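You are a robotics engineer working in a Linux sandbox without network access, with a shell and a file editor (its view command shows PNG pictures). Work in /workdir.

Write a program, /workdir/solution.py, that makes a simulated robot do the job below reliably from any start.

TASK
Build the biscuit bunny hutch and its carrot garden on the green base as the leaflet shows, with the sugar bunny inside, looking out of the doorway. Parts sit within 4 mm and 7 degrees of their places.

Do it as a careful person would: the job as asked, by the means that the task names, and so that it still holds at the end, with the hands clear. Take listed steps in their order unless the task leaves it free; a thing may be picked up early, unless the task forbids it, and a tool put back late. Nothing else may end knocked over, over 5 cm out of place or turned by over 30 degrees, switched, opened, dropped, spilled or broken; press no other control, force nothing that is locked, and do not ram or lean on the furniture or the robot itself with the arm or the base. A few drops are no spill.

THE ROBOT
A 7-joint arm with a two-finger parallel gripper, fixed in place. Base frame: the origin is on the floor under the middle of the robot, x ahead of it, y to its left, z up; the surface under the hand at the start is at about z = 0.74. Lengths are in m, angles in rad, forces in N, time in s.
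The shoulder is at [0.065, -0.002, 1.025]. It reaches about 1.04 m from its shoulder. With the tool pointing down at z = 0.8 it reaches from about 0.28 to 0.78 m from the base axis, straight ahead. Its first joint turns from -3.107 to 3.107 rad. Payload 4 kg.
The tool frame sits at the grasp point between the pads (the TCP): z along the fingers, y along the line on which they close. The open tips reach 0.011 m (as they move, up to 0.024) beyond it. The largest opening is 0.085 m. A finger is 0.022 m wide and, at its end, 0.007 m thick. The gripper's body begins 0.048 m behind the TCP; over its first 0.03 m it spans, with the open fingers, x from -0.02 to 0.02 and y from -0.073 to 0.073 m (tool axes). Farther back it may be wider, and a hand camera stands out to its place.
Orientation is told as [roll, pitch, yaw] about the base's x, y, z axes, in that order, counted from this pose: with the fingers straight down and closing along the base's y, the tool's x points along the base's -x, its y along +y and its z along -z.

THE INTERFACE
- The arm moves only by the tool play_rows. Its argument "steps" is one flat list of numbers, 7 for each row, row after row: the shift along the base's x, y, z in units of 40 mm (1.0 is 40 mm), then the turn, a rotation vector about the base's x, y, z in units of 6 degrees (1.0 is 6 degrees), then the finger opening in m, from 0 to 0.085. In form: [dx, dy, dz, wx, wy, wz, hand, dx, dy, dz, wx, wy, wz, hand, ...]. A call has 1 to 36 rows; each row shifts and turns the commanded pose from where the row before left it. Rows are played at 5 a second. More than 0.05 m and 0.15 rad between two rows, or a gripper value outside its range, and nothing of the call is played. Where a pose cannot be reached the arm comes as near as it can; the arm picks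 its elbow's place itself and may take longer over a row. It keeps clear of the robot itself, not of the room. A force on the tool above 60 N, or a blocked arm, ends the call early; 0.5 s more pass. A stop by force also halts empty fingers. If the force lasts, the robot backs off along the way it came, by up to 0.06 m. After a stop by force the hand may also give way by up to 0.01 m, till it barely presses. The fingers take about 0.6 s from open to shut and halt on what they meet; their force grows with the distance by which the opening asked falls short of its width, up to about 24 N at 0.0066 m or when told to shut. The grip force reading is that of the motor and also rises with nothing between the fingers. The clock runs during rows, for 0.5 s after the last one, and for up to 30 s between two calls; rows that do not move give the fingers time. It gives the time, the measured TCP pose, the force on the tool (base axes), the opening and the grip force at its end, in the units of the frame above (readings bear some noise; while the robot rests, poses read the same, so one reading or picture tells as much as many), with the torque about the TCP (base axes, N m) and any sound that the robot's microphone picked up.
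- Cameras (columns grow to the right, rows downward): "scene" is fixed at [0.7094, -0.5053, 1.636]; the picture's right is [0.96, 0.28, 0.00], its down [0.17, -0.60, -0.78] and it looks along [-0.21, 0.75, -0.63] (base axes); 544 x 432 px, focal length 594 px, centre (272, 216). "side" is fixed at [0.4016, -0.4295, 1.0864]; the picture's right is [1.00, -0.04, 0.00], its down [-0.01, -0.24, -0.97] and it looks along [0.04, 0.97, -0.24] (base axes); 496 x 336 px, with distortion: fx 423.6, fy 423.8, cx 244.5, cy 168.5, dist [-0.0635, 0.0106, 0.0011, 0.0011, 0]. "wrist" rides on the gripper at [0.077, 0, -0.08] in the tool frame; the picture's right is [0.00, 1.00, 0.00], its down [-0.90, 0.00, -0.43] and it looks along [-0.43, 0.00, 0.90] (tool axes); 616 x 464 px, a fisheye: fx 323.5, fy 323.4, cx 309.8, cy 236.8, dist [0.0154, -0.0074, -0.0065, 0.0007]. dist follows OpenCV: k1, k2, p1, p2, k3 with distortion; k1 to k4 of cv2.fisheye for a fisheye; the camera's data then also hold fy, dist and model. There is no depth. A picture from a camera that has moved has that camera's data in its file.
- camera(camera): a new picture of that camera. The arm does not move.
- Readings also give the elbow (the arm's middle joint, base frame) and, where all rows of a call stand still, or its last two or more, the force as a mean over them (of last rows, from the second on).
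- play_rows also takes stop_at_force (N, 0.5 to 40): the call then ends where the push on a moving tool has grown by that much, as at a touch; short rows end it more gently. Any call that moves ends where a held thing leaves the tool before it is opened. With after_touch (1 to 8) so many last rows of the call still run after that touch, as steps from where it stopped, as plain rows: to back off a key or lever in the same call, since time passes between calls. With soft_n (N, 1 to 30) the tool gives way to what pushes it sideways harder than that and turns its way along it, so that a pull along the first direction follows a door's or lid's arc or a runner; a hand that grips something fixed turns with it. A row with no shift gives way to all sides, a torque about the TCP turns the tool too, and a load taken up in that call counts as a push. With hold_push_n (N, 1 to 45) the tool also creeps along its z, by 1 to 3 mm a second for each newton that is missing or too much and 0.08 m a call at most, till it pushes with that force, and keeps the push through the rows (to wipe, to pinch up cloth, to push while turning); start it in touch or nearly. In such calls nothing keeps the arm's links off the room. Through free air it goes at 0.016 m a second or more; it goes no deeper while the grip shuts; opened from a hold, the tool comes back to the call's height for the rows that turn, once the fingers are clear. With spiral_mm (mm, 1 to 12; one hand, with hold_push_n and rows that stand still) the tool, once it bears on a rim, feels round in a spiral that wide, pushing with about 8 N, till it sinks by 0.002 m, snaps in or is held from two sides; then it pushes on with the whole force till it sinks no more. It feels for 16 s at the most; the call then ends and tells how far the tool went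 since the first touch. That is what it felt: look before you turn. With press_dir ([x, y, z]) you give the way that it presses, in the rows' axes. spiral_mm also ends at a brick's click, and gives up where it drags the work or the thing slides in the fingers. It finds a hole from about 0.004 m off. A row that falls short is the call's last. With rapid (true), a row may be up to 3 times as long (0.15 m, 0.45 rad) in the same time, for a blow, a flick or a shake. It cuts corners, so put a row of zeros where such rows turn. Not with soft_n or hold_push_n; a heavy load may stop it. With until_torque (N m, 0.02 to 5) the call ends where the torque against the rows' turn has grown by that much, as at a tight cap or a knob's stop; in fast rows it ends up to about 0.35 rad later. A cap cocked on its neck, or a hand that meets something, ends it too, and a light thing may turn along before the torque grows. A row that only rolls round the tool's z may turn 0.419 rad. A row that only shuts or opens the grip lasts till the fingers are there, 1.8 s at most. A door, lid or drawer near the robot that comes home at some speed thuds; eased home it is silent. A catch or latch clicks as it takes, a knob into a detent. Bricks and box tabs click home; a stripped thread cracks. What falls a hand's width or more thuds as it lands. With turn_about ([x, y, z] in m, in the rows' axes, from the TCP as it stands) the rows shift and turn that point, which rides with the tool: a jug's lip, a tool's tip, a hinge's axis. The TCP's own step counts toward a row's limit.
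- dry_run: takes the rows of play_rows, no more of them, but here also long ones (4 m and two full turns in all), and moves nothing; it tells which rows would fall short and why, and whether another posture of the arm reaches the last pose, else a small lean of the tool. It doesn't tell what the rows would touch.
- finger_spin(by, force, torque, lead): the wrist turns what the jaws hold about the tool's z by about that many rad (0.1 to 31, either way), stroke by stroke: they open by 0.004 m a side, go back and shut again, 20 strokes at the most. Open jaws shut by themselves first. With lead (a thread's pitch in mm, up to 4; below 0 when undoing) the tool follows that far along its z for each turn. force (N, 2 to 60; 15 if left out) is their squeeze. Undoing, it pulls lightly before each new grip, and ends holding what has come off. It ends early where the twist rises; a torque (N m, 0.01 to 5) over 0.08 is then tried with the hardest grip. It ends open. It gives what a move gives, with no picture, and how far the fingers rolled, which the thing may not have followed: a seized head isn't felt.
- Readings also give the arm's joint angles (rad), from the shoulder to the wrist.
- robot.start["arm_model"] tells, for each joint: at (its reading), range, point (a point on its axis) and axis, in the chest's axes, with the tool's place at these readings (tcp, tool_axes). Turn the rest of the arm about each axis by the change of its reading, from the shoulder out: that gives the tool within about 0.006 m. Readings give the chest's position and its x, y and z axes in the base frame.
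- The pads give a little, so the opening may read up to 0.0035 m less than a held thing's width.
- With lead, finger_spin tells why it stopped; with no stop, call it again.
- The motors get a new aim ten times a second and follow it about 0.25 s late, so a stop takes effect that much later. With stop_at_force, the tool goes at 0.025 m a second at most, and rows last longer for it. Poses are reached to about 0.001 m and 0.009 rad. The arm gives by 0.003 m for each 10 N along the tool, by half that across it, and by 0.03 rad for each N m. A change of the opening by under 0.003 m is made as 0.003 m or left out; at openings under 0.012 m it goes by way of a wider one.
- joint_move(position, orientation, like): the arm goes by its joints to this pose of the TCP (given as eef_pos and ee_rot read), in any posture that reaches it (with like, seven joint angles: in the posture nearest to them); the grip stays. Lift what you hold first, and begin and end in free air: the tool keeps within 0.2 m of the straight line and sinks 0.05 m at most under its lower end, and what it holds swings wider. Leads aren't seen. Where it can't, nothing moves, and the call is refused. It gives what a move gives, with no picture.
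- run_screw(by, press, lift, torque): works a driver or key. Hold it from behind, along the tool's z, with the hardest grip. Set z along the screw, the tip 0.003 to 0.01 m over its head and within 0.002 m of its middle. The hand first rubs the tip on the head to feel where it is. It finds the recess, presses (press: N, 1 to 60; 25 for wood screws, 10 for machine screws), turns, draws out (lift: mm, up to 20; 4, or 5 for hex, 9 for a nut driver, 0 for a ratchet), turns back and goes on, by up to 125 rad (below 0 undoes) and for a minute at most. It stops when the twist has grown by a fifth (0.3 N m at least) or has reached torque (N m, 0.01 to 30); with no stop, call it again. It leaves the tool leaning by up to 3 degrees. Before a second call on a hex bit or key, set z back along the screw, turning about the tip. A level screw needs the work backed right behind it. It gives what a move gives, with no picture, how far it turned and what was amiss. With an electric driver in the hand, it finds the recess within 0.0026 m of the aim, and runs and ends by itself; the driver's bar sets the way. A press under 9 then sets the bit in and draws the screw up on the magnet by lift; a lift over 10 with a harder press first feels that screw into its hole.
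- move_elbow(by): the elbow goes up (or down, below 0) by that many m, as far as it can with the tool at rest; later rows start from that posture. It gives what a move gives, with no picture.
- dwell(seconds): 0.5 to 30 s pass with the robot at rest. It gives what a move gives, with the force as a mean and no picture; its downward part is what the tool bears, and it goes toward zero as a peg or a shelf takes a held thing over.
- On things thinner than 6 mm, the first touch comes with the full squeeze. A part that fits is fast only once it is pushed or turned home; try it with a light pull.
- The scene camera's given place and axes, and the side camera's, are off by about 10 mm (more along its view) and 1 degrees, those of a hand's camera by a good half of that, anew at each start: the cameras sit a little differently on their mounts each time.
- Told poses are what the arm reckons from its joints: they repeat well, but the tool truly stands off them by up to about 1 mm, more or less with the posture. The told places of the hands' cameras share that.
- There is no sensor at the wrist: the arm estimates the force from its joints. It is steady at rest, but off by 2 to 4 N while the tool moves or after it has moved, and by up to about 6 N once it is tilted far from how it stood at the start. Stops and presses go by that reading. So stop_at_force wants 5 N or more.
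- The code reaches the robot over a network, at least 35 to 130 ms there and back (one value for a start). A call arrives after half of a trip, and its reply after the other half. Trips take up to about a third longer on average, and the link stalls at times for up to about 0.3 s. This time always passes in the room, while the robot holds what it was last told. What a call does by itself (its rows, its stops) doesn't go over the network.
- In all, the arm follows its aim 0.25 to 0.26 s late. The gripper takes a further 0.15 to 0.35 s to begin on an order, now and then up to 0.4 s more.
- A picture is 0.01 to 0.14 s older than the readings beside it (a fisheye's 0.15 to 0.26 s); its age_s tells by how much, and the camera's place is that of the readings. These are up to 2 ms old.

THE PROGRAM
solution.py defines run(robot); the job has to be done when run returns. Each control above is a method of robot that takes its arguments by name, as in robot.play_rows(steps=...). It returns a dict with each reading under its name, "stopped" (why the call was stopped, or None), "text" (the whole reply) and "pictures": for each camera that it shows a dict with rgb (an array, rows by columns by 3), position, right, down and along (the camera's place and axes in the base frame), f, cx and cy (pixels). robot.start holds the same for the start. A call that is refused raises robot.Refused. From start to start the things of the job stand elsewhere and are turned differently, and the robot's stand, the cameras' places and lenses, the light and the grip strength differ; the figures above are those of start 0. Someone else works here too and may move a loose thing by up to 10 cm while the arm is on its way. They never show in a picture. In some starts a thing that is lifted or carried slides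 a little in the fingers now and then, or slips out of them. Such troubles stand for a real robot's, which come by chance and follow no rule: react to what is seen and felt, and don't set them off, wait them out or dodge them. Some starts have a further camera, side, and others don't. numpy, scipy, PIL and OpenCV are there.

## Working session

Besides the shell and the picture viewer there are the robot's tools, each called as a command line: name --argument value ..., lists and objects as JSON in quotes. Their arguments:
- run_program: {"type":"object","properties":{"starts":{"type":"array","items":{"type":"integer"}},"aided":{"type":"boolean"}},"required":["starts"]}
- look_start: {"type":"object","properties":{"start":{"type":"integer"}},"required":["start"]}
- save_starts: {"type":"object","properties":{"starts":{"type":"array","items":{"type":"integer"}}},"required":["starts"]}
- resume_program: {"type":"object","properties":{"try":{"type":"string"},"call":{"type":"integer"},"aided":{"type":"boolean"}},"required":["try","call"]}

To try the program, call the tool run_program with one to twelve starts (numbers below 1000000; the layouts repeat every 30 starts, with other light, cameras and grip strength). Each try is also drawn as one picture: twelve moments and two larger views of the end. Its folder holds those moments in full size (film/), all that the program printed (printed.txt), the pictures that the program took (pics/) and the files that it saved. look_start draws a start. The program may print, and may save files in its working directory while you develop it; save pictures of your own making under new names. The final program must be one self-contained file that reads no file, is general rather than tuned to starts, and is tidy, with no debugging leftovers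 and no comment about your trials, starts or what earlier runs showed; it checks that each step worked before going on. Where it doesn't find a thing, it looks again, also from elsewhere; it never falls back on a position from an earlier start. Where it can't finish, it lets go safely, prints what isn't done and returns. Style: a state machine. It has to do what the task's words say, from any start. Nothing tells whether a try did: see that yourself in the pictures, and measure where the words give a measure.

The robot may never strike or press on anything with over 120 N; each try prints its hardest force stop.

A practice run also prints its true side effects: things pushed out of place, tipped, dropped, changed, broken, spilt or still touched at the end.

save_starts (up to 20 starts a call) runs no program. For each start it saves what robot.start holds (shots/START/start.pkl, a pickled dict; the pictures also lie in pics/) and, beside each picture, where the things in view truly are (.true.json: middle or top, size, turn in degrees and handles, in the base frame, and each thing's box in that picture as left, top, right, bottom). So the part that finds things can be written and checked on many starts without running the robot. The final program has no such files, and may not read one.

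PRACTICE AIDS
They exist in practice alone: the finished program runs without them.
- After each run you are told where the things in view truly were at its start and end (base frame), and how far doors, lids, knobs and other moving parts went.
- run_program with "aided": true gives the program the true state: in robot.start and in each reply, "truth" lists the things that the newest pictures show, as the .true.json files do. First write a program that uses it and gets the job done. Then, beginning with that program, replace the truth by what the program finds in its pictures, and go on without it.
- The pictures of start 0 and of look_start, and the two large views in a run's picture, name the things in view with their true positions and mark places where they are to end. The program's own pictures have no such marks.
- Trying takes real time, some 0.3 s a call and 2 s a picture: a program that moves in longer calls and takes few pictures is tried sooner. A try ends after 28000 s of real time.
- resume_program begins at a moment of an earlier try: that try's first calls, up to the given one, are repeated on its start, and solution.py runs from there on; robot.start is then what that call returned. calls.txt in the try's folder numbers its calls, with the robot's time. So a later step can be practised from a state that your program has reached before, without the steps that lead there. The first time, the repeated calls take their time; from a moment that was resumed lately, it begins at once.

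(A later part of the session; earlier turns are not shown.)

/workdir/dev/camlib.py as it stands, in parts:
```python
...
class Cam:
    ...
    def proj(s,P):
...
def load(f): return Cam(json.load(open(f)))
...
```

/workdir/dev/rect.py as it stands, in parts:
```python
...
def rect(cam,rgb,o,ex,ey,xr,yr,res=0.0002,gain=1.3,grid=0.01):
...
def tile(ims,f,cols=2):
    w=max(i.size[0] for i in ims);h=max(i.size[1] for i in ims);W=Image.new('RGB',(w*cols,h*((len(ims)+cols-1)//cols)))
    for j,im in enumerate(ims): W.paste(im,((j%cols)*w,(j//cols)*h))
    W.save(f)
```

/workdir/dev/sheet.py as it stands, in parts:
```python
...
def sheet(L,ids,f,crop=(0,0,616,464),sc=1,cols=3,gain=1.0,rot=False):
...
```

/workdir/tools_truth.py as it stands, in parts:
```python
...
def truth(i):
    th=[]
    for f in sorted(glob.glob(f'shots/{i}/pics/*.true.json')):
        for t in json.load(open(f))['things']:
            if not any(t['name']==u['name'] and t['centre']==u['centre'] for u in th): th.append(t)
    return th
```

run_program --starts '[0,7,9,13]' --aided true

```text
start 0: the program ran to its end; ended at 69 s after 70 calls; force stops 0; side effects: none; picture: runs/008_start0/film.png
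truly, at the start (base frame, m): garden base middle [0.47, 0.513, 0.748], turned -45.0 degrees; window gable middle [0.318, 0.679, 0.792], turned -41.0 degrees; doorway gable middle [0.285, 0.641, 0.792], turned -41.0 degrees; biscuit wall middle [0.252, 0.603, 0.774], turned -41.0 degrees; biscuit wall middle [0.219, 0.566, 0.774], turned -41.0 degrees; sugar fence middle [0.661, 0.378, 0.763], turned -45.0 degrees; sugar fence middle [0.634, 0.351, 0.763], turned -45.0 degrees; sugar fence middle [0.607, 0.325, 0.763], turned -45.0 degrees; marzipan carrot middle [0.563, 0.385, 0.763], turned -120.0 degrees; marzipan carrot middle [0.768, 0.367, 0.763], turned -140.0 degrees; marzipan carrot middle [0.426, 0.372, 0.768], turned 110.0 degrees; marzipan carrot middle [0.607, 0.193, 0.763], turned -137.0 degrees; biscuit roof middle [0.31, 0.483, 0.757], turned 139.0 degrees; biscuit roof middle [0.361, 0.416, 0.757], turned -43.0 degrees; wafer roll middle [0.519, 0.197, 0.746], turned -123.0 degrees; sugar bunny middle [0.507, 0.313, 0.761], turned 49.0 degrees
truly, at the end (base frame, m): garden base middle [0.47, 0.513, 0.748], turned -45.0 degrees; window gable middle [0.318, 0.679, 0.792], turned -41.0 degrees; doorway gable middle [0.285, 0.641, 0.792], turned -41.0 degrees; biscuit wall middle [0.252, 0.603, 0.774], turned -41.0 degrees; biscuit wall middle [0.219, 0.566, 0.774], turned -41.0 degrees; sugar fence middle [0.661, 0.378, 0.763], turned -45.0 degrees; sugar fence middle [0.634, 0.351, 0.763], turned -45.0 degrees; sugar fence middle [0.607, 0.325, 0.763], turned -45.0 degrees; marzipan carrot middle [0.563, 0.385, 0.763], turned -120.0 degrees; marzipan carrot middle [0.768, 0.367, 0.763], turned -140.0 degrees; marzipan carrot middle [0.426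, 0.372, 0.768], turned 110.0 degrees; marzipan carrot middle [0.607, 0.193, 0.763], turned -137.0 degrees; biscuit roof middle [0.31, 0.483, 0.757], turned 139.0 degrees; biscuit roof middle [0.361, 0.416, 0.757], turned -43.0 degrees; wafer roll middle [0.519, 0.197, 0.746], turned -123.0 degrees; sugar bunny middle [0.507, 0.313, 0.761], turned 49.0 degrees
[0. 0. 0.] [ 0.04  0.04 -0.  ] F [-0.4, -0.1, -1.4] gap 0.0077 0.1 t 49.1 rt 0.8 [] q [0.304, 0.349, 0.571, 2.012, -0.244, 0.845, 1.187]
pic 23 hand wrist rt 0.8
go err [0.  0.1 0. ] [-0.04 -0.04  0.  ] F [-0.4, 0.0, -1.3] gap 0.0 19.6 t 50.4 rt 1.0 [] q [0.304, 0.349, 0.571, 2.012, -0.244, 0.845, 1.187]
pic 24 hand wrist rt 0.8
SMALL
(0, 0, 0) [0.4203, -0.0499, 0.9001] [0.002, -0.002, -2.356] [-0.4, 0.0, -1.3] 51.3
(0, 0, 0) [0.4204, -0.0498, 0.9001] [0.003, -0.002, -2.356] [-0.4, 0.1, -1.3] 52.1
(0.5, 0, 0) [0.4204, -0.0499, 0.9001] [0.003, -0.002, -2.356] [-0.4, 0.0, -1.3] 52.9
(0.5, 0, 0) [0.4213, -0.0492, 0.9002] [0.002, -0.002, -2.358] [-0.3, 0.1, -1.8] 53.7
(0.5, 0, 0) [0.4213, -0.0493, 0.9002] [0.002, -0.002, -2.356] [-0.2, 0.2, -1.9] 54.5
(0.5, 0, 0) [0.4222, -0.0495, 0.9] [0.002, -0.002, -2.358] [-0.2, -0.2, -1.6] 55.3
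(-0.5, 0, 0) [0.4215, -0.0498, 0.9001] [0.003, -0.002, -2.356] [0.2, -0.4, -1.3] 56.1
(-0.5, 0, 0) [0.4216, -0.0497, 0.9002] [0.003, -0.002, -2.356] [0.3, -0.4, -1.2] 57.0
(0, 1, 0) [0.4213, -0.0485, 0.9001] [0.003, -0.004, -2.356] [0.3, -0.1, -1.3] 57.8
(0, 1, 0) [0.4213, -0.0478, 0.9001] [0.003, -0.002, -2.356] [0.1, -0.3, -1.1] 58.6
(0, -1, 0) [0.4213, -0.0489, 0.9001] [0.002, -0.002, -2.358] [0.2, 0.0, -1.2] 59.4
(0, 0, -1) [0.4215, -0.0488, 0.8991] [0.002, -0.002, -2.358] [0.6, -0.3, -0.8] 60.2
(0, 0, -1) [0.4214, -0.0488, 0.8981] [0.002, -0.002, -2.358] [1.1, -0.7, -0.5] 61.0
(0, 0, -5) [0.4211, -0.0488, 0.8931] [0.002, -0.004, -2.356] [1.3, 0.0, -0.1] 61.8
(0, 0, -5) [0.4214, -0.0487, 0.8881] [0.002, -0.004, -2.356] [0.9, 0.7, -0.5] 62.6
(0, 0, 10) [0.4213, -0.0489, 0.8986] [0.003, -0.002, -2.358] [1.0, -0.5, -1.3] 63.4
(0, 0, 0) [0.4211, -0.0489, 0.8983] [0.003, -0.002, -2.356] [1.2, -0.6, -1.2] 64.2
(20, 0, 0) [0.4416, -0.0489, 0.8986] [0.002, -0.004, -2.356] [0.7, 0.1, -0.8] 65.0
(-20, 0, 0) [0.4215, -0.0486, 0.8982] [0.003, 0.0, -2.356] [1.4, 1.9, -0.4] 65.8
(20, 0, 0) [0.4409, -0.0488, 0.8982] [0.002, -0.004, -2.358] [-0.1, 0.2, -0.9] 66.6
(-20, 0, 0) [0.4209, -0.0485, 0.8985] [0.003, -0.002, -2.356] [1.1, 1.0, -0.3] 67.4
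time: 69.0
eef_pos: [0.4209, -0.0486, 0.8981]
ee_rot: [0.002, -0.002, -2.356]
force: [1.6, 1.0, -0.3]
mean force: [1.51, 0.88, -0.29]
wrist_torque: [-0.07, 0.25, -0.21]
finger_gap: 0.0
grip_force: 19.8
joint angles: [0.286, 0.351, 0.545, 2.014, -0.237, 0.838, 1.176]
elbow: [0.2041, 0.0361, 1.4191]
chest position: [-0.0002, 0.0001, 1.0249]
chest axes: [[1.0, 0.0, 0.0], [0.0, 1.0, 0.0], [0.0, 0.0, 1.0]]

start 7: the program ran to its end; ended at 27 s after 24 calls; force stops 0; side effects: none; picture: runs/008_start7/film.png
truly, at the start (base frame, m): garden base middle [0.416, 0.494, 0.748], turned -46.0 degrees; window gable middle [0.251, 0.668, 0.792], turned -52.0 degrees; doorway gable middle [0.212, 0.637, 0.792], turned -52.0 degrees; biscuit wall middle [0.172, 0.606, 0.774], turned -52.0 degrees; biscuit wall middle [0.133, 0.575, 0.774], turned -52.0 degrees; sugar fence middle [0.623, 0.316, 0.763], turned -46.0 degrees; sugar fence middle [0.595, 0.29, 0.763], turned -46.0 degrees; sugar fence middle [0.568, 0.264, 0.763], turned -46.0 degrees; marzipan carrot middle [0.648, 0.197, 0.763], turned 17.0 degrees; marzipan carrot middle [0.692, 0.202, 0.763], turned -115.0 degrees; marzipan carrot middle [0.619, 0.164, 0.763], turned 73.0 degrees; marzipan carrot middle [0.512, 0.297, 0.763], turned 176.0 degrees; biscuit roof middle [0.249, 0.433, 0.757], turned -44.0 degrees; biscuit roof middle [0.31, 0.374, 0.757], turned -44.0 degrees; wafer roll middle [0.355, 0.311, 0.751], turned -43.0 degrees; sugar bunny middle [0.472, 0.266, 0.758], turned -107.0 degrees
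truly, at the end (base frame, m): garden base middle [0.416, 0.494, 0.748], turned -46.0 degrees; window gable middle [0.251, 0.668, 0.792], turned -52.0 degrees; doorway gable middle [0.212, 0.637, 0.792], turned -52.0 degrees; biscuit wall middle [0.172, 0.606, 0.774], turned -52.0 degrees; biscuit wall middle [0.133, 0.575, 0.774], turned -52.0 degrees; sugar fence middle [0.623, 0.316, 0.763], turned -46.0 degrees; sugar fence middle [0.595, 0.29, 0.763], turned -46.0 degrees; sugar fence middle [0.568, 0.264, 0.763], turned -46.0 degrees; marzipan carrot middle [0.648, 0.197, 0.763], turned 17.0 degrees; marzipan carrot middle [0.692, 0.202, 0.763], turned -115.0 degrees; marzipan carrot middle [0.619, 0.164, 0.763], turned 73.0 degrees; marzipan carrot middle [0.512, 0.297, 0.763], turned 176.0 degrees; biscuit roof middle [0.249, 0.433, 0.757], turned -44.0 degrees; biscuit roof middle [0.31, 0.374, 0.757], turned -44.0 degrees; wafer roll middle [0.355, 0.311, 0.751], turned -43.0 degrees; sugar bunny middle [0.472, 0.266, 0.758], turned -107.0 degrees
fly err [ 0.6 -0.  -0.2] [ 0.08  0.08 -0.12] reach 0.676 rel 1.01 q [1.367, 0.833, 0.112, 0.819, -0.084, 1.494, 1.052]
pic 1 survey wrist rt 2.3
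fly err [ 0.2 -0.4  0.4] [-0.23 -0.07  0.31] reach 0.614 rel 1.52 q [0.819, 0.866, 0.0, 1.175, -0.29, 1.108, 1.656]
pic 2 survey wrist rt 1.0
fly err [-0.8  0.   0. ] [ 0.28 -0.13 -0.18] reach 0.600 rel 1.36 q [1.052, 0.599, 0.138, 1.262, -0.082, 1.281, 1.421]
pic 3 survey wrist rt 1.0
fly err [ 0.5 -0.4  0.2] [ 0.    0.16 -0.12] reach 0.603 rel 1.81 q [0.616, 0.614, 0.162, 1.236, -0.098, 1.302, 1.88]
pic 4 survey wrist rt 1.0
fly err [-0.6  1.  -0.1] [-0.06  0.06  0.04] reach 0.564 rel 0.39 q [0.681, 0.531, 0.501, 1.422, -0.368, 1.115, 0.653]
pic 5 survey wrist rt 1.1
fly err [-0.7  0.1 -0.7] [-0.17 -0.15  0.02] reach 0.554 rel -0.06 q [1.145, 0.504, 0.506, 1.468, -0.262, 1.148, 0.164]
pic 6 survey wrist rt 0.9
fly err [ 0.3 -0.2  0.8] [ 0.07 -0.07  0.09] reach 0.459 rel -0.18 q [1.257, 0.59, 0.463, 1.834, -0.541, 0.372, 0.318]
pic 7 survey wrist rt 0.8
fly err [-0.6 -0.4 -1.1] [ 0.34  0.05 -0.08] reach 0.621 rel -0.58 q [1.676, 0.705, 0.67, 1.173, -0.374, 1.225, -0.3]
pic 8 survey wrist rt 1.1
fly err [ 0.9 -0.1  0.8] [0.05 0.36 0.13] reach 0.649 rel -2.05 q [1.62, 0.86, 0.953, 1.007, -0.672, 1.552, -1.66]
pic 9 survey wrist rt 0.8
fly err [-0.3 -0.4 -0.1] [0.14 0.14 0.01] reach 0.618 rel -1.60 q [1.159, 0.939, 0.812, 1.183, -0.829, 1.346, -1.14]
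pic 10 survey wrist rt 1.2
fly err [-0.4 -0.2  0.4] [-0.13 -0.28  0.02] reach 0.591 rel -1.65 q [1.363, 0.717, 0.991, 1.319, -0.588, 1.405, -1.204]
pic 11 survey wrist rt 0.7
fly err [ 0.9  0.8 -1.1] [-0.08 -0.08  0.13] reach 0.621 rel -1.22 q [0.848, 0.789, 0.946, 1.162, -0.616, 1.47, -0.805]
pic 12 survey wrist rt 0.9

start 9: the program ran to its end; ended at 29 s after 24 calls; force stops 0; side effects: none; picture: runs/008_start9/film.png
truly, at the start (base frame, m): garden base middle [0.434, 0.554, 0.748], turned -45.0 degrees; window gable middle [0.278, 0.728, 0.792], turned -55.0 degrees; doorway gable middle [0.238, 0.699, 0.792], turned -55.0 degrees; biscuit wall middle [0.197, 0.67, 0.774], turned -55.0 degrees; biscuit wall middle [0.156, 0.641, 0.774], turned -55.0 degrees; sugar fence middle [0.615, 0.406, 0.763], turned -50.0 degrees; sugar fence middle [0.586, 0.381, 0.763], turned -50.0 degrees; sugar fence middle [0.557, 0.357, 0.763], turned -50.0 degrees; marzipan carrot middle [0.432, 0.443, 0.755], turned -46.0 degrees; marzipan carrot middle [0.46, 0.231, 0.763], turned 9.0 degrees; marzipan carrot middle [0.606, 0.266, 0.763], turned 123.0 degrees; marzipan carrot middle [0.734, 0.493, 0.763], turned 122.0 degrees; biscuit roof middle [0.257, 0.54, 0.757], turned -54.0 degrees; biscuit roof middle [0.297, 0.424, 0.757], turned 102.0 degrees; wafer roll middle [0.395, 0.285, 0.746], turned 77.0 degrees; sugar bunny middle [0.436, 0.383, 0.77], turned -24.0 degrees
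truly, at the end (base frame, m): garden base middle [0.434, 0.554, 0.748], turned -45.0 degrees; window gable middle [0.278, 0.728, 0.792], turned -55.0 degrees; doorway gable middle [0.238, 0.699, 0.792], turned -55.0 degrees; biscuit wall middle [0.197, 0.67, 0.774], turned -55.0 degrees; biscuit wall middle [0.156, 0.641, 0.774], turned -55.0 degrees; sugar fence middle [0.615, 0.406, 0.763], turned -50.0 degrees; sugar fence middle [0.586, 0.381, 0.763], turned -50.0 degrees; sugar fence middle [0.557, 0.357, 0.763], turned -50.0 degrees; marzipan carrot middle [0.432, 0.443, 0.755], turned -46.0 degrees; marzipan carrot middle [0.46, 0.231, 0.763], turned 9.0 degrees; marzipan carrot middle [0.606, 0.266, 0.763], turned 123.0 degrees; marzipan carrot middle [0.734, 0.493, 0.763], turned 122.0 degrees; biscuit roof middle [0.257, 0.54, 0.757], turned -54.0 degrees; biscuit roof middle [0.297, 0.424, 0.757], turned 102.0 degrees; wafer roll middle [0.395, 0.285, 0.746], turned 77.0 degrees; sugar bunny middle [0.436, 0.383, 0.77], turned -24.0 degrees
fly err [ 0.   0.5 -0.8] [0.09 0.16 0.12] reach 0.714 rel 1.03 q [1.325, 0.993, 0.009, 0.487, -0.01, 1.627, 1.037]
pic 1 survey wrist rt 1.2
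fly err [ 0.4 -0.7  0.9] [ 0.08 -0.23  0.02] reach 0.671 rel 1.50 q [0.817, 1.016, -0.117, 0.857, -0.168, 1.248, 1.532]
pic 2 survey wrist rt 0.9
fly err [-0.5  0.4  0.3] [-0.24 -0.08 -0.09] reach 0.654 rel 1.35 q [1.0, 0.763, -0.017, 0.953, 0.016, 1.428, 1.34]
pic 3 survey wrist rt 0.9
fly err [ 0.  -0.3 -0.4] [-0.04  0.04 -0.21] reach 0.650 rel 1.75 q [0.599, 0.749, -0.005, 0.983, 0.003, 1.414, 1.751]
pic 4 survey wrist rt 0.7
fly err [-0.  -0.1 -0.4] [ 0.22 -0.06  0.09] reach 0.606 rel 0.32 q [0.635, 0.62, 0.325, 1.234, -0.281, 1.161, 0.496]
pic 5 survey wrist rt 1.1
fly err [-1.1  0.  -0.5] [-0.21 -0.11  0.05] reach 0.606 rel -0.09 q [1.058, 0.623, 0.344, 1.229, -0.208, 1.236, 0.063]
pic 6 survey wrist rt 0.9
fly err [-0.1 -0.3  0.5] [-0.13  0.14 -0.1 ] reach 0.516 rel -0.20 q [1.168, 0.677, 0.302, 1.611, -0.25, 0.456, 0.014]
pic 7 survey wrist rt 0.8
fly err [ 0.3 -0.3 -0.3] [ 0.22 -0.38 -0.12] reach 0.674 rel -0.55 q [1.494, 0.827, 0.41, 0.852, -0.225, 1.342, -0.417]
pic 8 survey wrist rt 1.1
fly err [0.2 0.  0.1] [ 0.32 -0.08  0.33] reach 0.704 rel -2.03 q [1.407, 0.96, 0.597, 0.618, -0.48, 1.639, -1.854]
pic 9 survey wrist rt 0.8
fly err [ 0.7  0.4 -0.6] [ 0.22  0.06 -0.03] reach 0.674 rel -1.63 q [1.016, 1.021, 0.515, 0.846, -0.623, 1.389, -1.381]
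pic 10 survey wrist rt 1.2
fly err [-0.4 -0.   0.5] [-0.2  -0.12 -0.3 ] reach 0.644 rel -1.68 q [1.18, 0.777, 0.658, 1.033, -0.442, 1.461, -1.414]
pic 11 survey wrist rt 0.8
fly err [ 0.2 -0.  -0.3] [-0.2   0.04  0.22] reach 0.665 rel -1.28 q [0.74, 0.84, 0.648, 0.904, -0.463, 1.518, -1.028]
pic 12 survey wrist rt 0.9

start 13: the program ran to its end; ended at 28 s after 24 calls; force stops 0; side effects: none; picture: runs/008_start13/film.png
truly, at the start (base frame, m): garden base middle [0.4, 0.513, 0.748], turned -45.0 degrees; window gable middle [0.248, 0.714, 0.792], turned -42.0 degrees; doorway gable middle [0.215, 0.676, 0.792], turned -42.0 degrees; biscuit wall middle [0.182, 0.639, 0.774], turned -42.0 degrees; biscuit wall middle [0.148, 0.602, 0.774], turned -42.0 degrees; sugar fence middle [0.59, 0.378, 0.763], turned -45.0 degrees; sugar fence middle [0.564, 0.351, 0.763], turned -45.0 degrees; sugar fence middle [0.537, 0.325, 0.763], turned -45.0 degrees; marzipan carrot middle [0.475, 0.359, 0.763], turned -40.0 degrees; marzipan carrot middle [0.534, 0.178, 0.763], turned -20.0 degrees; marzipan carrot middle [0.415, 0.218, 0.763], turned 109.0 degrees; marzipan carrot middle [0.696, 0.331, 0.763], turned -96.0 degrees; biscuit roof middle [0.144, 0.481, 0.755], turned 53.0 degrees; biscuit roof middle [0.283, 0.417, 0.757], turned -45.0 degrees; wafer roll middle [0.235, 0.516, 0.751], turned -102.0 degrees; sugar bunny middle [0.385, 0.252, 0.765], turned 168.0 degrees
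truly, at the end (base frame, m): garden base middle [0.4, 0.513, 0.748], turned -45.0 degrees; window gable middle [0.248, 0.714, 0.792], turned -42.0 degrees; doorway gable middle [0.215, 0.676, 0.792], turned -42.0 degrees; biscuit wall middle [0.182, 0.639, 0.774], turned -42.0 degrees; biscuit wall middle [0.148, 0.602, 0.774], turned -42.0 degrees; sugar fence middle [0.59, 0.378, 0.763], turned -45.0 degrees; sugar fence middle [0.564, 0.351, 0.763], turned -45.0 degrees; sugar fence middle [0.537, 0.325, 0.763], turned -45.0 degrees; marzipan carrot middle [0.475, 0.359, 0.763], turned -40.0 degrees; marzipan carrot middle [0.534, 0.178, 0.763], turned -20.0 degrees; marzipan carrot middle [0.415, 0.218, 0.763], turned 109.0 degrees; marzipan carrot middle [0.696, 0.331, 0.763], turned -96.0 degrees; biscuit roof middle [0.144, 0.481, 0.755], turned 53.0 degrees; biscuit roof middle [0.283, 0.417, 0.757], turned -45.0 degrees; wafer roll middle [0.235, 0.516, 0.751], turned -102.0 degrees; sugar bunny middle [0.385, 0.252, 0.765], turned 168.0 degrees
fly err [-0.4 -0.5 -0.6] [-0.08  0.24  0.08] reach 0.687 rel 0.99 q [1.386, 0.871, 0.079, 0.742, -0.063, 1.534, 1.025]
pic 1 survey wrist rt 1.0
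fly err [0.9 0.1 0.1] [ 0.01 -0.15  0.05] reach 0.619 rel 1.50 q [0.827, 0.878, -0.061, 1.155, -0.239, 1.098, 1.6]
pic 2 survey wrist rt 0.9
fly err [-0.5 -0.1  0.5] [ 0.08 -0.08 -0.09] reach 0.606 rel 1.34 q [1.059, 0.618, 0.079, 1.222, -0.045, 1.302, 1.37]
pic 3 survey wrist rt 1.2
fly err [ 0.1 -0.2 -0.7] [ 0.    0.   -0.09] reach 0.603 rel 1.78 q [0.63, 0.614, 0.103, 1.234, -0.061, 1.297, 1.826]
pic 4 survey wrist rt 0.8
fly err [-0.7  0.   0.1] [-0.06 -0.18 -0.02] reach 0.563 rel 0.36 q [0.696, 0.515, 0.445, 1.435, -0.326, 1.093, 0.595]
pic 5 survey wrist rt 1.0
fly err [-0.5  0.6 -0.2] [-0.21  0.21  0.13] reach 0.559 rel -0.09 q [1.143, 0.511, 0.438, 1.44, -0.232, 1.159, 0.11]
pic 6 survey wrist rt 0.8
fly err [-0.1 -0.2  1.1] [0.14 0.01 0.17] reach 0.465 rel -0.21 q [1.292, 0.599, 0.447, 1.813, -0.485, 0.375, 0.237]
pic 7 survey wrist rt 0.8
fly err [ 0.5 -0.  -0.4] [-0.18 -0.06 -0.31] reach 0.631 rel -0.60 q [1.667, 0.73, 0.611, 1.103, -0.332, 1.258, -0.36]
pic 8 survey wrist rt 1.1
fly err [1.2 0.6 0. ] [ 0.16 -0.16  0.22] reach 0.659 rel -2.07 q [1.618, 0.867, 0.883, 0.953, -0.63, 1.548, -1.719]
pic 9 survey wrist rt 0.9
fly err [ 0.2 -0.2 -0.9] [-0.3   0.02 -0.14] reach 0.622 rel -1.62 q [1.178, 0.942, 0.771, 1.152, -0.796, 1.34, -1.196]
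pic 10 survey wrist rt 1.1
fly err [-0.5  0.2  1.2] [ 0.2  -0.04 -0.18] reach 0.595 rel -1.68 q [1.377, 0.712, 0.942, 1.297, -0.569, 1.401, -1.257]
pic 11 survey wrist rt 0.7
fly err [-0.2 -0.6 -0.9] [-0.08 -0.08  0.22] reach 0.620 rel -1.24 q [0.876, 0.766, 0.894, 1.175, -0.574, 1.447, -0.848]
pic 12 survey wrist rt 1.0
```

```bash
cd /workdir; ls runs; grep -A45 SMALL runs/008_start0/printed.txt; grep -B14 SMALL runs/008_start0/printed.txt | cut -c1-120
```

```text
003_start2
004_start2
005_start2
006_start3
007_start3
008_start0
008_start13
008_start7
008_start9
SMALL
(0, 0, 0) [0.4203, -0.0499, 0.9001] [0.002, -0.002, -2.356] [-0.4, 0.0, -1.3] 51.3
(0, 0, 0) [0.4204, -0.0498, 0.9001] [0.003, -0.002, -2.356] [-0.4, 0.1, -1.3] 52.1
(0.5, 0, 0) [0.4204, -0.0499, 0.9001] [0.003, -0.002, -2.356] [-0.4, 0.0, -1.3] 52.9
(0.5, 0, 0) [0.4213, -0.0492, 0.9002] [0.002, -0.002, -2.358] [-0.3, 0.1, -1.8] 53.7
(0.5, 0, 0) [0.4213, -0.0493, 0.9002] [0.002, -0.002, -2.356] [-0.2, 0.2, -1.9] 54.5
(0.5, 0, 0) [0.4222, -0.0495, 0.9] [0.002, -0.002, -2.358] [-0.2, -0.2, -1.6] 55.3
(-0.5, 0, 0) [0.4215, -0.0498, 0.9001] [0.003, -0.002, -2.356] [0.2, -0.4, -1.3] 56.1
(-0.5, 0, 0) [0.4216, -0.0497, 0.9002] [0.003, -0.002, -2.356] [0.3, -0.4, -1.2] 57.0
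(0, 1, 0) [0.4213, -0.0485, 0.9001] [0.003, -0.004, -2.356] [0.3, -0.1, -1.3] 57.8
(0, 1, 0) [0.4213, -0.0478, 0.9001] [0.003, -0.002, -2.356] [0.1, -0.3, -1.1] 58.6
(0, -1, 0) [0.4213, -0.0489, 0.9001] [0.002, -0.002, -2.358] [0.2, 0.0, -1.2] 59.4
(0, 0, -1) [0.4215, -0.0488, 0.8991] [0.002, -0.002, -2.358] [0.6, -0.3, -0.8] 60.2
(0, 0, -1) [0.4214, -0.0488, 0.8981] [0.002, -0.002, -2.358] [1.1, -0.7, -0.5] 61.0
(0, 0, -5) [0.4211, -0.0488, 0.8931] [0.002, -0.004, -2.356] [1.3, 0.0, -0.1] 61.8
(0, 0, -5) [0.4214, -0.0487, 0.8881] [0.002, -0.004, -2.356] [0.9, 0.7, -0.5] 62.6
(0, 0, 10) [0.4213, -0.0489, 0.8986] [0.003, -0.002, -2.358] [1.0, -0.5, -1.3] 63.4
(0, 0, 0) [0.4211, -0.0489, 0.8983] [0.003, -0.002, -2.356] [1.2, -0.6, -1.2] 64.2
(20, 0, 0) [0.4416, -0.0489, 0.8986] [0.002, -0.004, -2.356] [0.7, 0.1, -0.8] 65.0
(-20, 0, 0) [0.4215, -0.0486, 0.8982] [0.003, 0.0, -2.356] [1.4, 1.9, -0.4] 65.8
(20, 0, 0) [0.4409, -0.0488, 0.8982] [0.002, -0.004, -2.358] [-0.1, 0.2, -0.9] 66.6
(-20, 0, 0) [0.4209, -0.0485, 0.8985] [0.003, -0.002, -2.356] [1.1, 1.0, -0.3] 67.4
time: 69.0
eef_pos: [0.4209, -0.0486, 0.8981]
ee_rot: [0.002, -0.002, -2.356]
force: [1.6, 1.0, -0.3]
mean force: [1.51, 0.88, -0.29]
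wrist_torque: [-0.07, 0.25, -0.21]
finger_gap: 0.0
grip_force: 19.8
joint angles: [0.286, 0.351, 0.545, 2.014, -0.237, 0.838, 1.176]
elbow: [0.2041, 0.0361, 1.4191]
chest position: [-0.0002, 0.0001, 1.0249]
chest axes: [[1.0, 0.0, 0.0], [0.0, 1.0, 0.0], [0.0, 0.0, 1.0]]
pic 17 hand side rt 0.7
pic 18 hand wrist rt 0.9
fly err [0.4 0.2 0.1] [-0.2  -0.04 -0.1 ] reach 0.408 rel 0.92 q [0.304, 0.349, 0.571, 2.012, -0.244, 0.845, 1.185]
go err [ 0.  -0.1  0. ] [0.   0.   0.11] F [-0.4, -0.1, -1.4] gap 0.0196 0.0 t 45.0 rt 1.1 [] q [0.304, 0.349, 0.571, 2.
pic 19 hand side rt 0.5
pic 20 hand wrist rt 0.8
go err [0. 0. 0.] [0. 0. 0.] F [-0.5, 0.0, -1.4] gap 0.0396 0.0 t 46.4 rt 0.9 [] q [0.304, 0.349, 0.571, 2.012, -0.244, 
pic 21 hand wrist rt 0.9
go err [-0.1  0.   0. ] [0. 0. 0.] F [-0.3, 0.0, -1.2] gap 0.0136 0.1 t 48.0 rt 1.0 [] q [0.304, 0.349, 0.571, 2.012, -0
pic 22 hand wrist rt 0.8
go err [0. 0. 0.] [ 0.04  0.04 -0.  ] F [-0.4, -0.1, -1.4] gap 0.0077 0.1 t 49.1 rt 0.8 [] q [0.304, 0.349, 0.571, 2.012
pic 23 hand wrist rt 0.8
go err [0.  0.1 0. ] [-0.04 -0.04  0.  ] F [-0.4, 0.0, -1.3] gap 0.0 19.6 t 50.4 rt 1.0 [] q [0.304, 0.349, 0.571, 2.012
pic 24 hand wrist rt 0.8
SMALL
```

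```bash
cd /workdir; python3 -c "
import sys,pickle; sys.path.insert(0,'dev')
from camlib import *; from rect import *; from sheet import sheet
L=pickle.load(open('runs/008_start0/log.pkl','rb'))
ims=[]
for i,ax in ((13,0),(15,0),(17,1)):
    l=L[i];R=l['R'];ex=R[:,ax]*np.sign(R[0,ax]); print(i,R[:,ax].round(2))
    ims.append(rect(Cam(l['pic']),l['pic']['rgb'],l['p'],ex,np.array([0,0,1.]),(-.13,.13),(-.04,.27),0.00042,1.8,0.02))
tile(ims,'view/a.png',3)
sheet(L,[14,16,21,22,23,24],'view/b.png',crop=(110,250,510,464),sc=1.5,cols=3,gain=2.0)
"
```

```text
13 [ 1.   -0.01 -0.  ]
15 [1. 0. 0.]
17 [1. 0. 0.]
```

View /workdir/view/a.png

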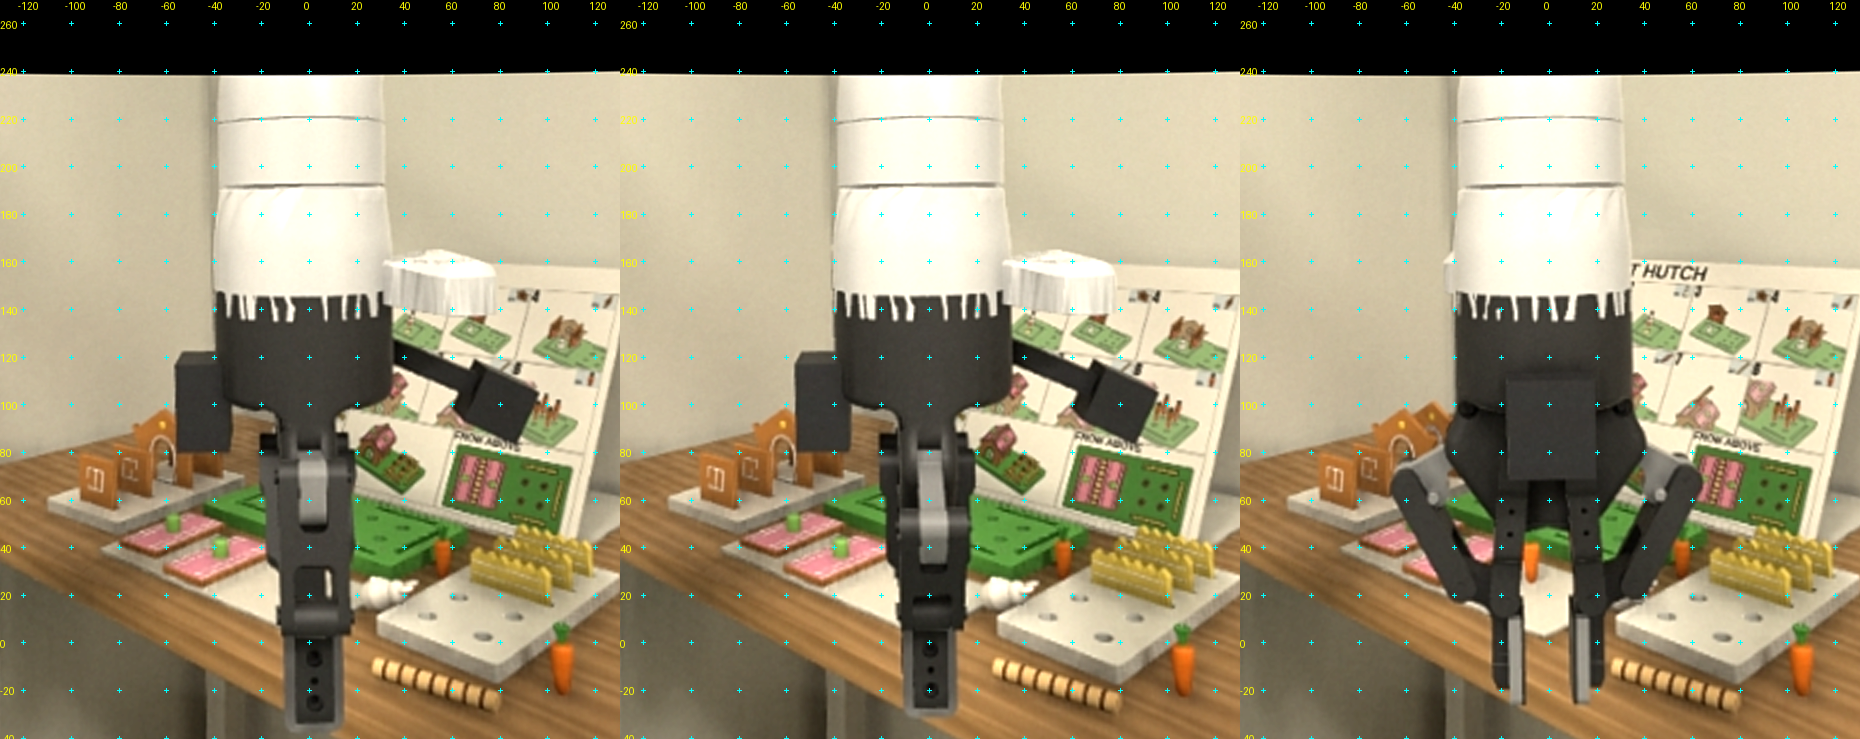

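View /workdir/view/b.png

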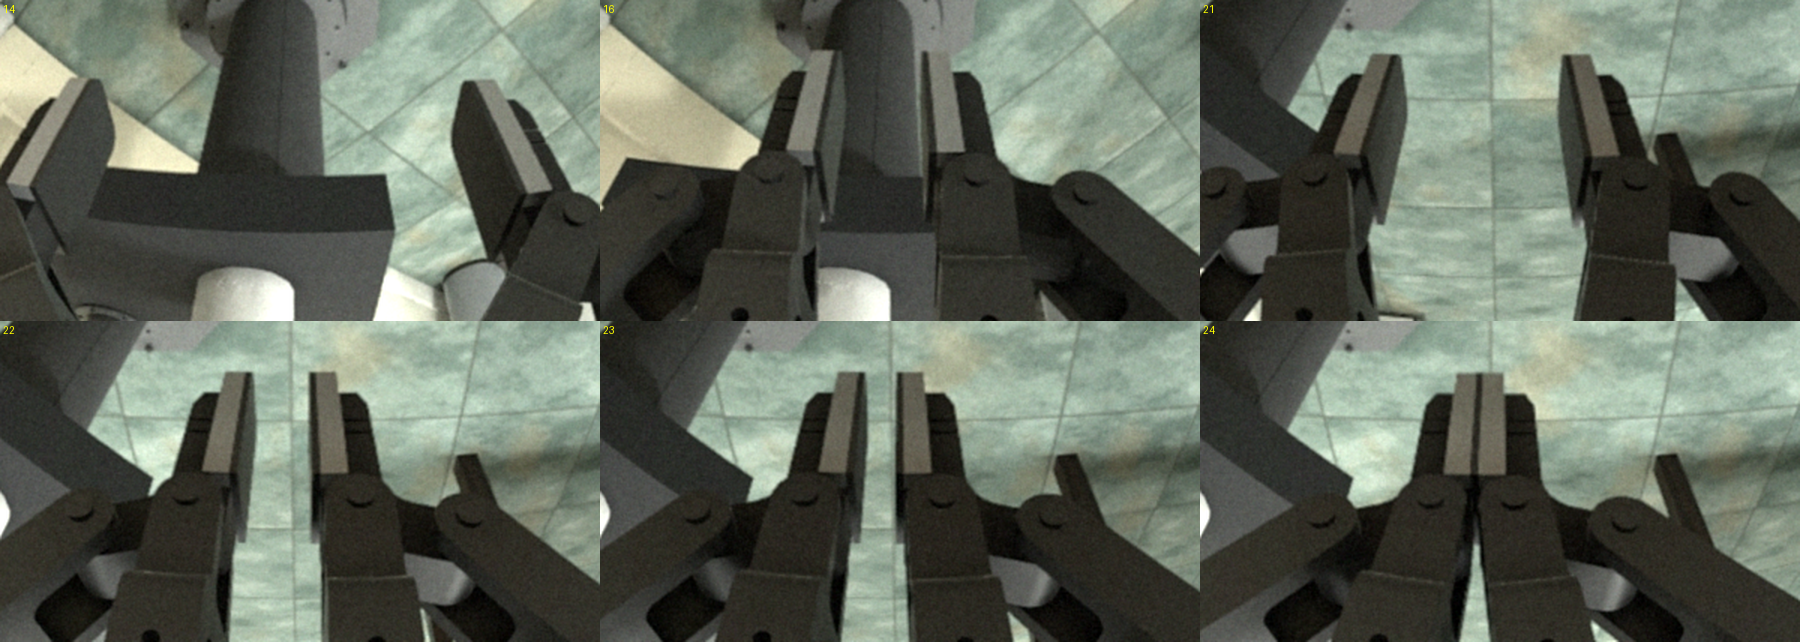

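```bash
cd /workdir; python3 -c "
import sys,pickle; sys.path.insert(0,'dev')
from camlib import *; from tools_truth import truth
np.set_printoptions(linewidth=200,precision=2,suppress=True)
for i in list(range(0,30,2))+[13,31,32,37,39,60,62,67]:
    d=pickle.load(open(f'shots/{i}/start.pkl','rb'));p=d['pictures']['wrist'];c=Cam(p);im=p['rgb'].astype(float);T=truth(i)
    def at(P):
        uv=c.proj(P).round().astype(int); ok=(uv[:,0]>0)&(uv[:,0]<616)&(uv[:,1]>0)&(uv[:,1]<464); v=im[uv[ok,1],uv[ok,0]]; v=v[v.sum(1)>130]
        return np.median(v,0) if len(v) else np.zeros(3)
    def loc(t,pts):
        a=np.radians(t['yaw']);R=np.array([[np.cos(a),-np.sin(a),0],[np.sin(a),np.cos(a),0],[0,0,1]]);return np.array(pts)@R.T+t['centre']
    s=im.sum(2); sat=(im.max(2)-im.min(2))/(im.max(2)+1); m=(s>np.percentile(s,90))&(sat<0.45); w=np.median(im[m],0)
    g=at(loc(T[0],[[x,y,.008] for x in(-.12,0,.01) for y in(-.05,0,.05)]))
    r=at(np.vstack([loc(t,[[0,y,-.004] for y in(-.03,.03)]) for t in T if t['name']=='biscuit roof']))
    wd=at(loc(T[0],[[x,y,-.008] for x in np.linspace(-.3,.3,9) for y in(-.22,-.085)]))
    n=lambda v:(v/w).round(2)
    print(i,'white',w,'green',n(g),'pink',n(r),'wood',n(wd))
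"
```

```text
0 white [129. 123. 109.] green [0.43 0.8  0.39] pink [1.06 0.72 0.89] wood [0.72 0.59 0.44]
2 white [159. 140. 112.] green [0.38 0.65 0.31] pink [0.99 0.64 0.79] wood [0.68 0.56 0.38]
4 white [179. 158. 131.] green [0.39 0.69 0.32] pink [0.96 0.62 0.77] wood [0.7  0.61 0.44]
6 white [135. 127. 109.] green [0.41 0.76 0.36] pink [1.01 0.65 0.82] wood [0.63 0.5  0.34]
8 white [192. 172. 148.] green [0.35 0.63 0.3 ] pink [0.95 0.63 0.75] wood [0.55 0.44 0.28]
10 white [199. 182. 154.] green [0.41 0.72 0.35] pink [0.95 0.63 0.77] wood [0.72 0.58 0.43]
12 white [171. 156. 134.] green [0.43 0.78 0.37] pink [1.01 0.68 0.83] wood [0.6  0.48 0.36]
14 white [144. 129. 104.] green [0.42 0.7  0.33] pink [1.03 0.81 0.93] wood [0.68 0.52 0.36]
16 white [133. 121. 103.] green [0.37 0.66 0.31] pink [1.03 0.69 0.85] wood [0.65 0.53 0.36]
18 white [118. 108.  91.] green [0.37 0.66 0.3 ] pink [0.95 0.59 0.75] wood [0.68 0.5  0.35]
20 white [146. 130. 108.] green [0.44 0.78 0.38] pink [0.98 0.63 0.79] wood [0.7  0.55 0.39]
22 white [213. 190. 159.] green [0.38 0.67 0.33] pink [0.95 0.62 0.76] wood [0.73 0.61 0.45]
24 white [130. 123. 106.] green [0.38 0.7  0.33] pink [1.02 0.66 0.83] wood [0.75 0.6  0.42]
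26 white [132. 119. 103.] green [0.45 0.82 0.38] pink [1.1  0.73 0.89] wood [0.67 0.57 0.42]
28 white [169. 150. 126.] green [0.37 0.68 0.33] pink [1.02 0.69 0.84] wood [0.67 0.56 0.39]
13 white [163. 154. 130.] green [0.41 0.73 0.35] pink [0.97 0.62 0.76] wood [0.69 0.55 0.38]
31 white [134. 123. 104.] green [0.43 0.78 0.35] pink [0.97 0.63 0.76] wood [0.72 0.56 0.38]
32 white [161. 150. 130.] green [0.41 0.75 0.35] pink [1.01 0.67 0.82] wood [0.68 0.55 0.38]
37 white [169. 155. 133.] green [0.36 0.64 0.3 ] pink [0.92 0.59 0.73] wood [0.57 0.44 0.34]
39 white [133. 123. 102.] green [0.41 0.73 0.33] pink [0.93 0.59 0.73] wood [0.65 0.53 0.38]
60 white [141. 123. 105.] green [0.38 0.71 0.33] pink [1.05 0.7  0.87] wood [0.62 0.5  0.34]
62 white [143. 132. 115.] green [0.48 0.87 0.4 ] pink [1.2  0.81 0.97] wood [0.79 0.6  0.41]
67 white [166. 154. 134.] green [0.38 0.66 0.31] pink [0.91 0.58 0.7 ] wood [0.67 0.53 0.4 ]
```

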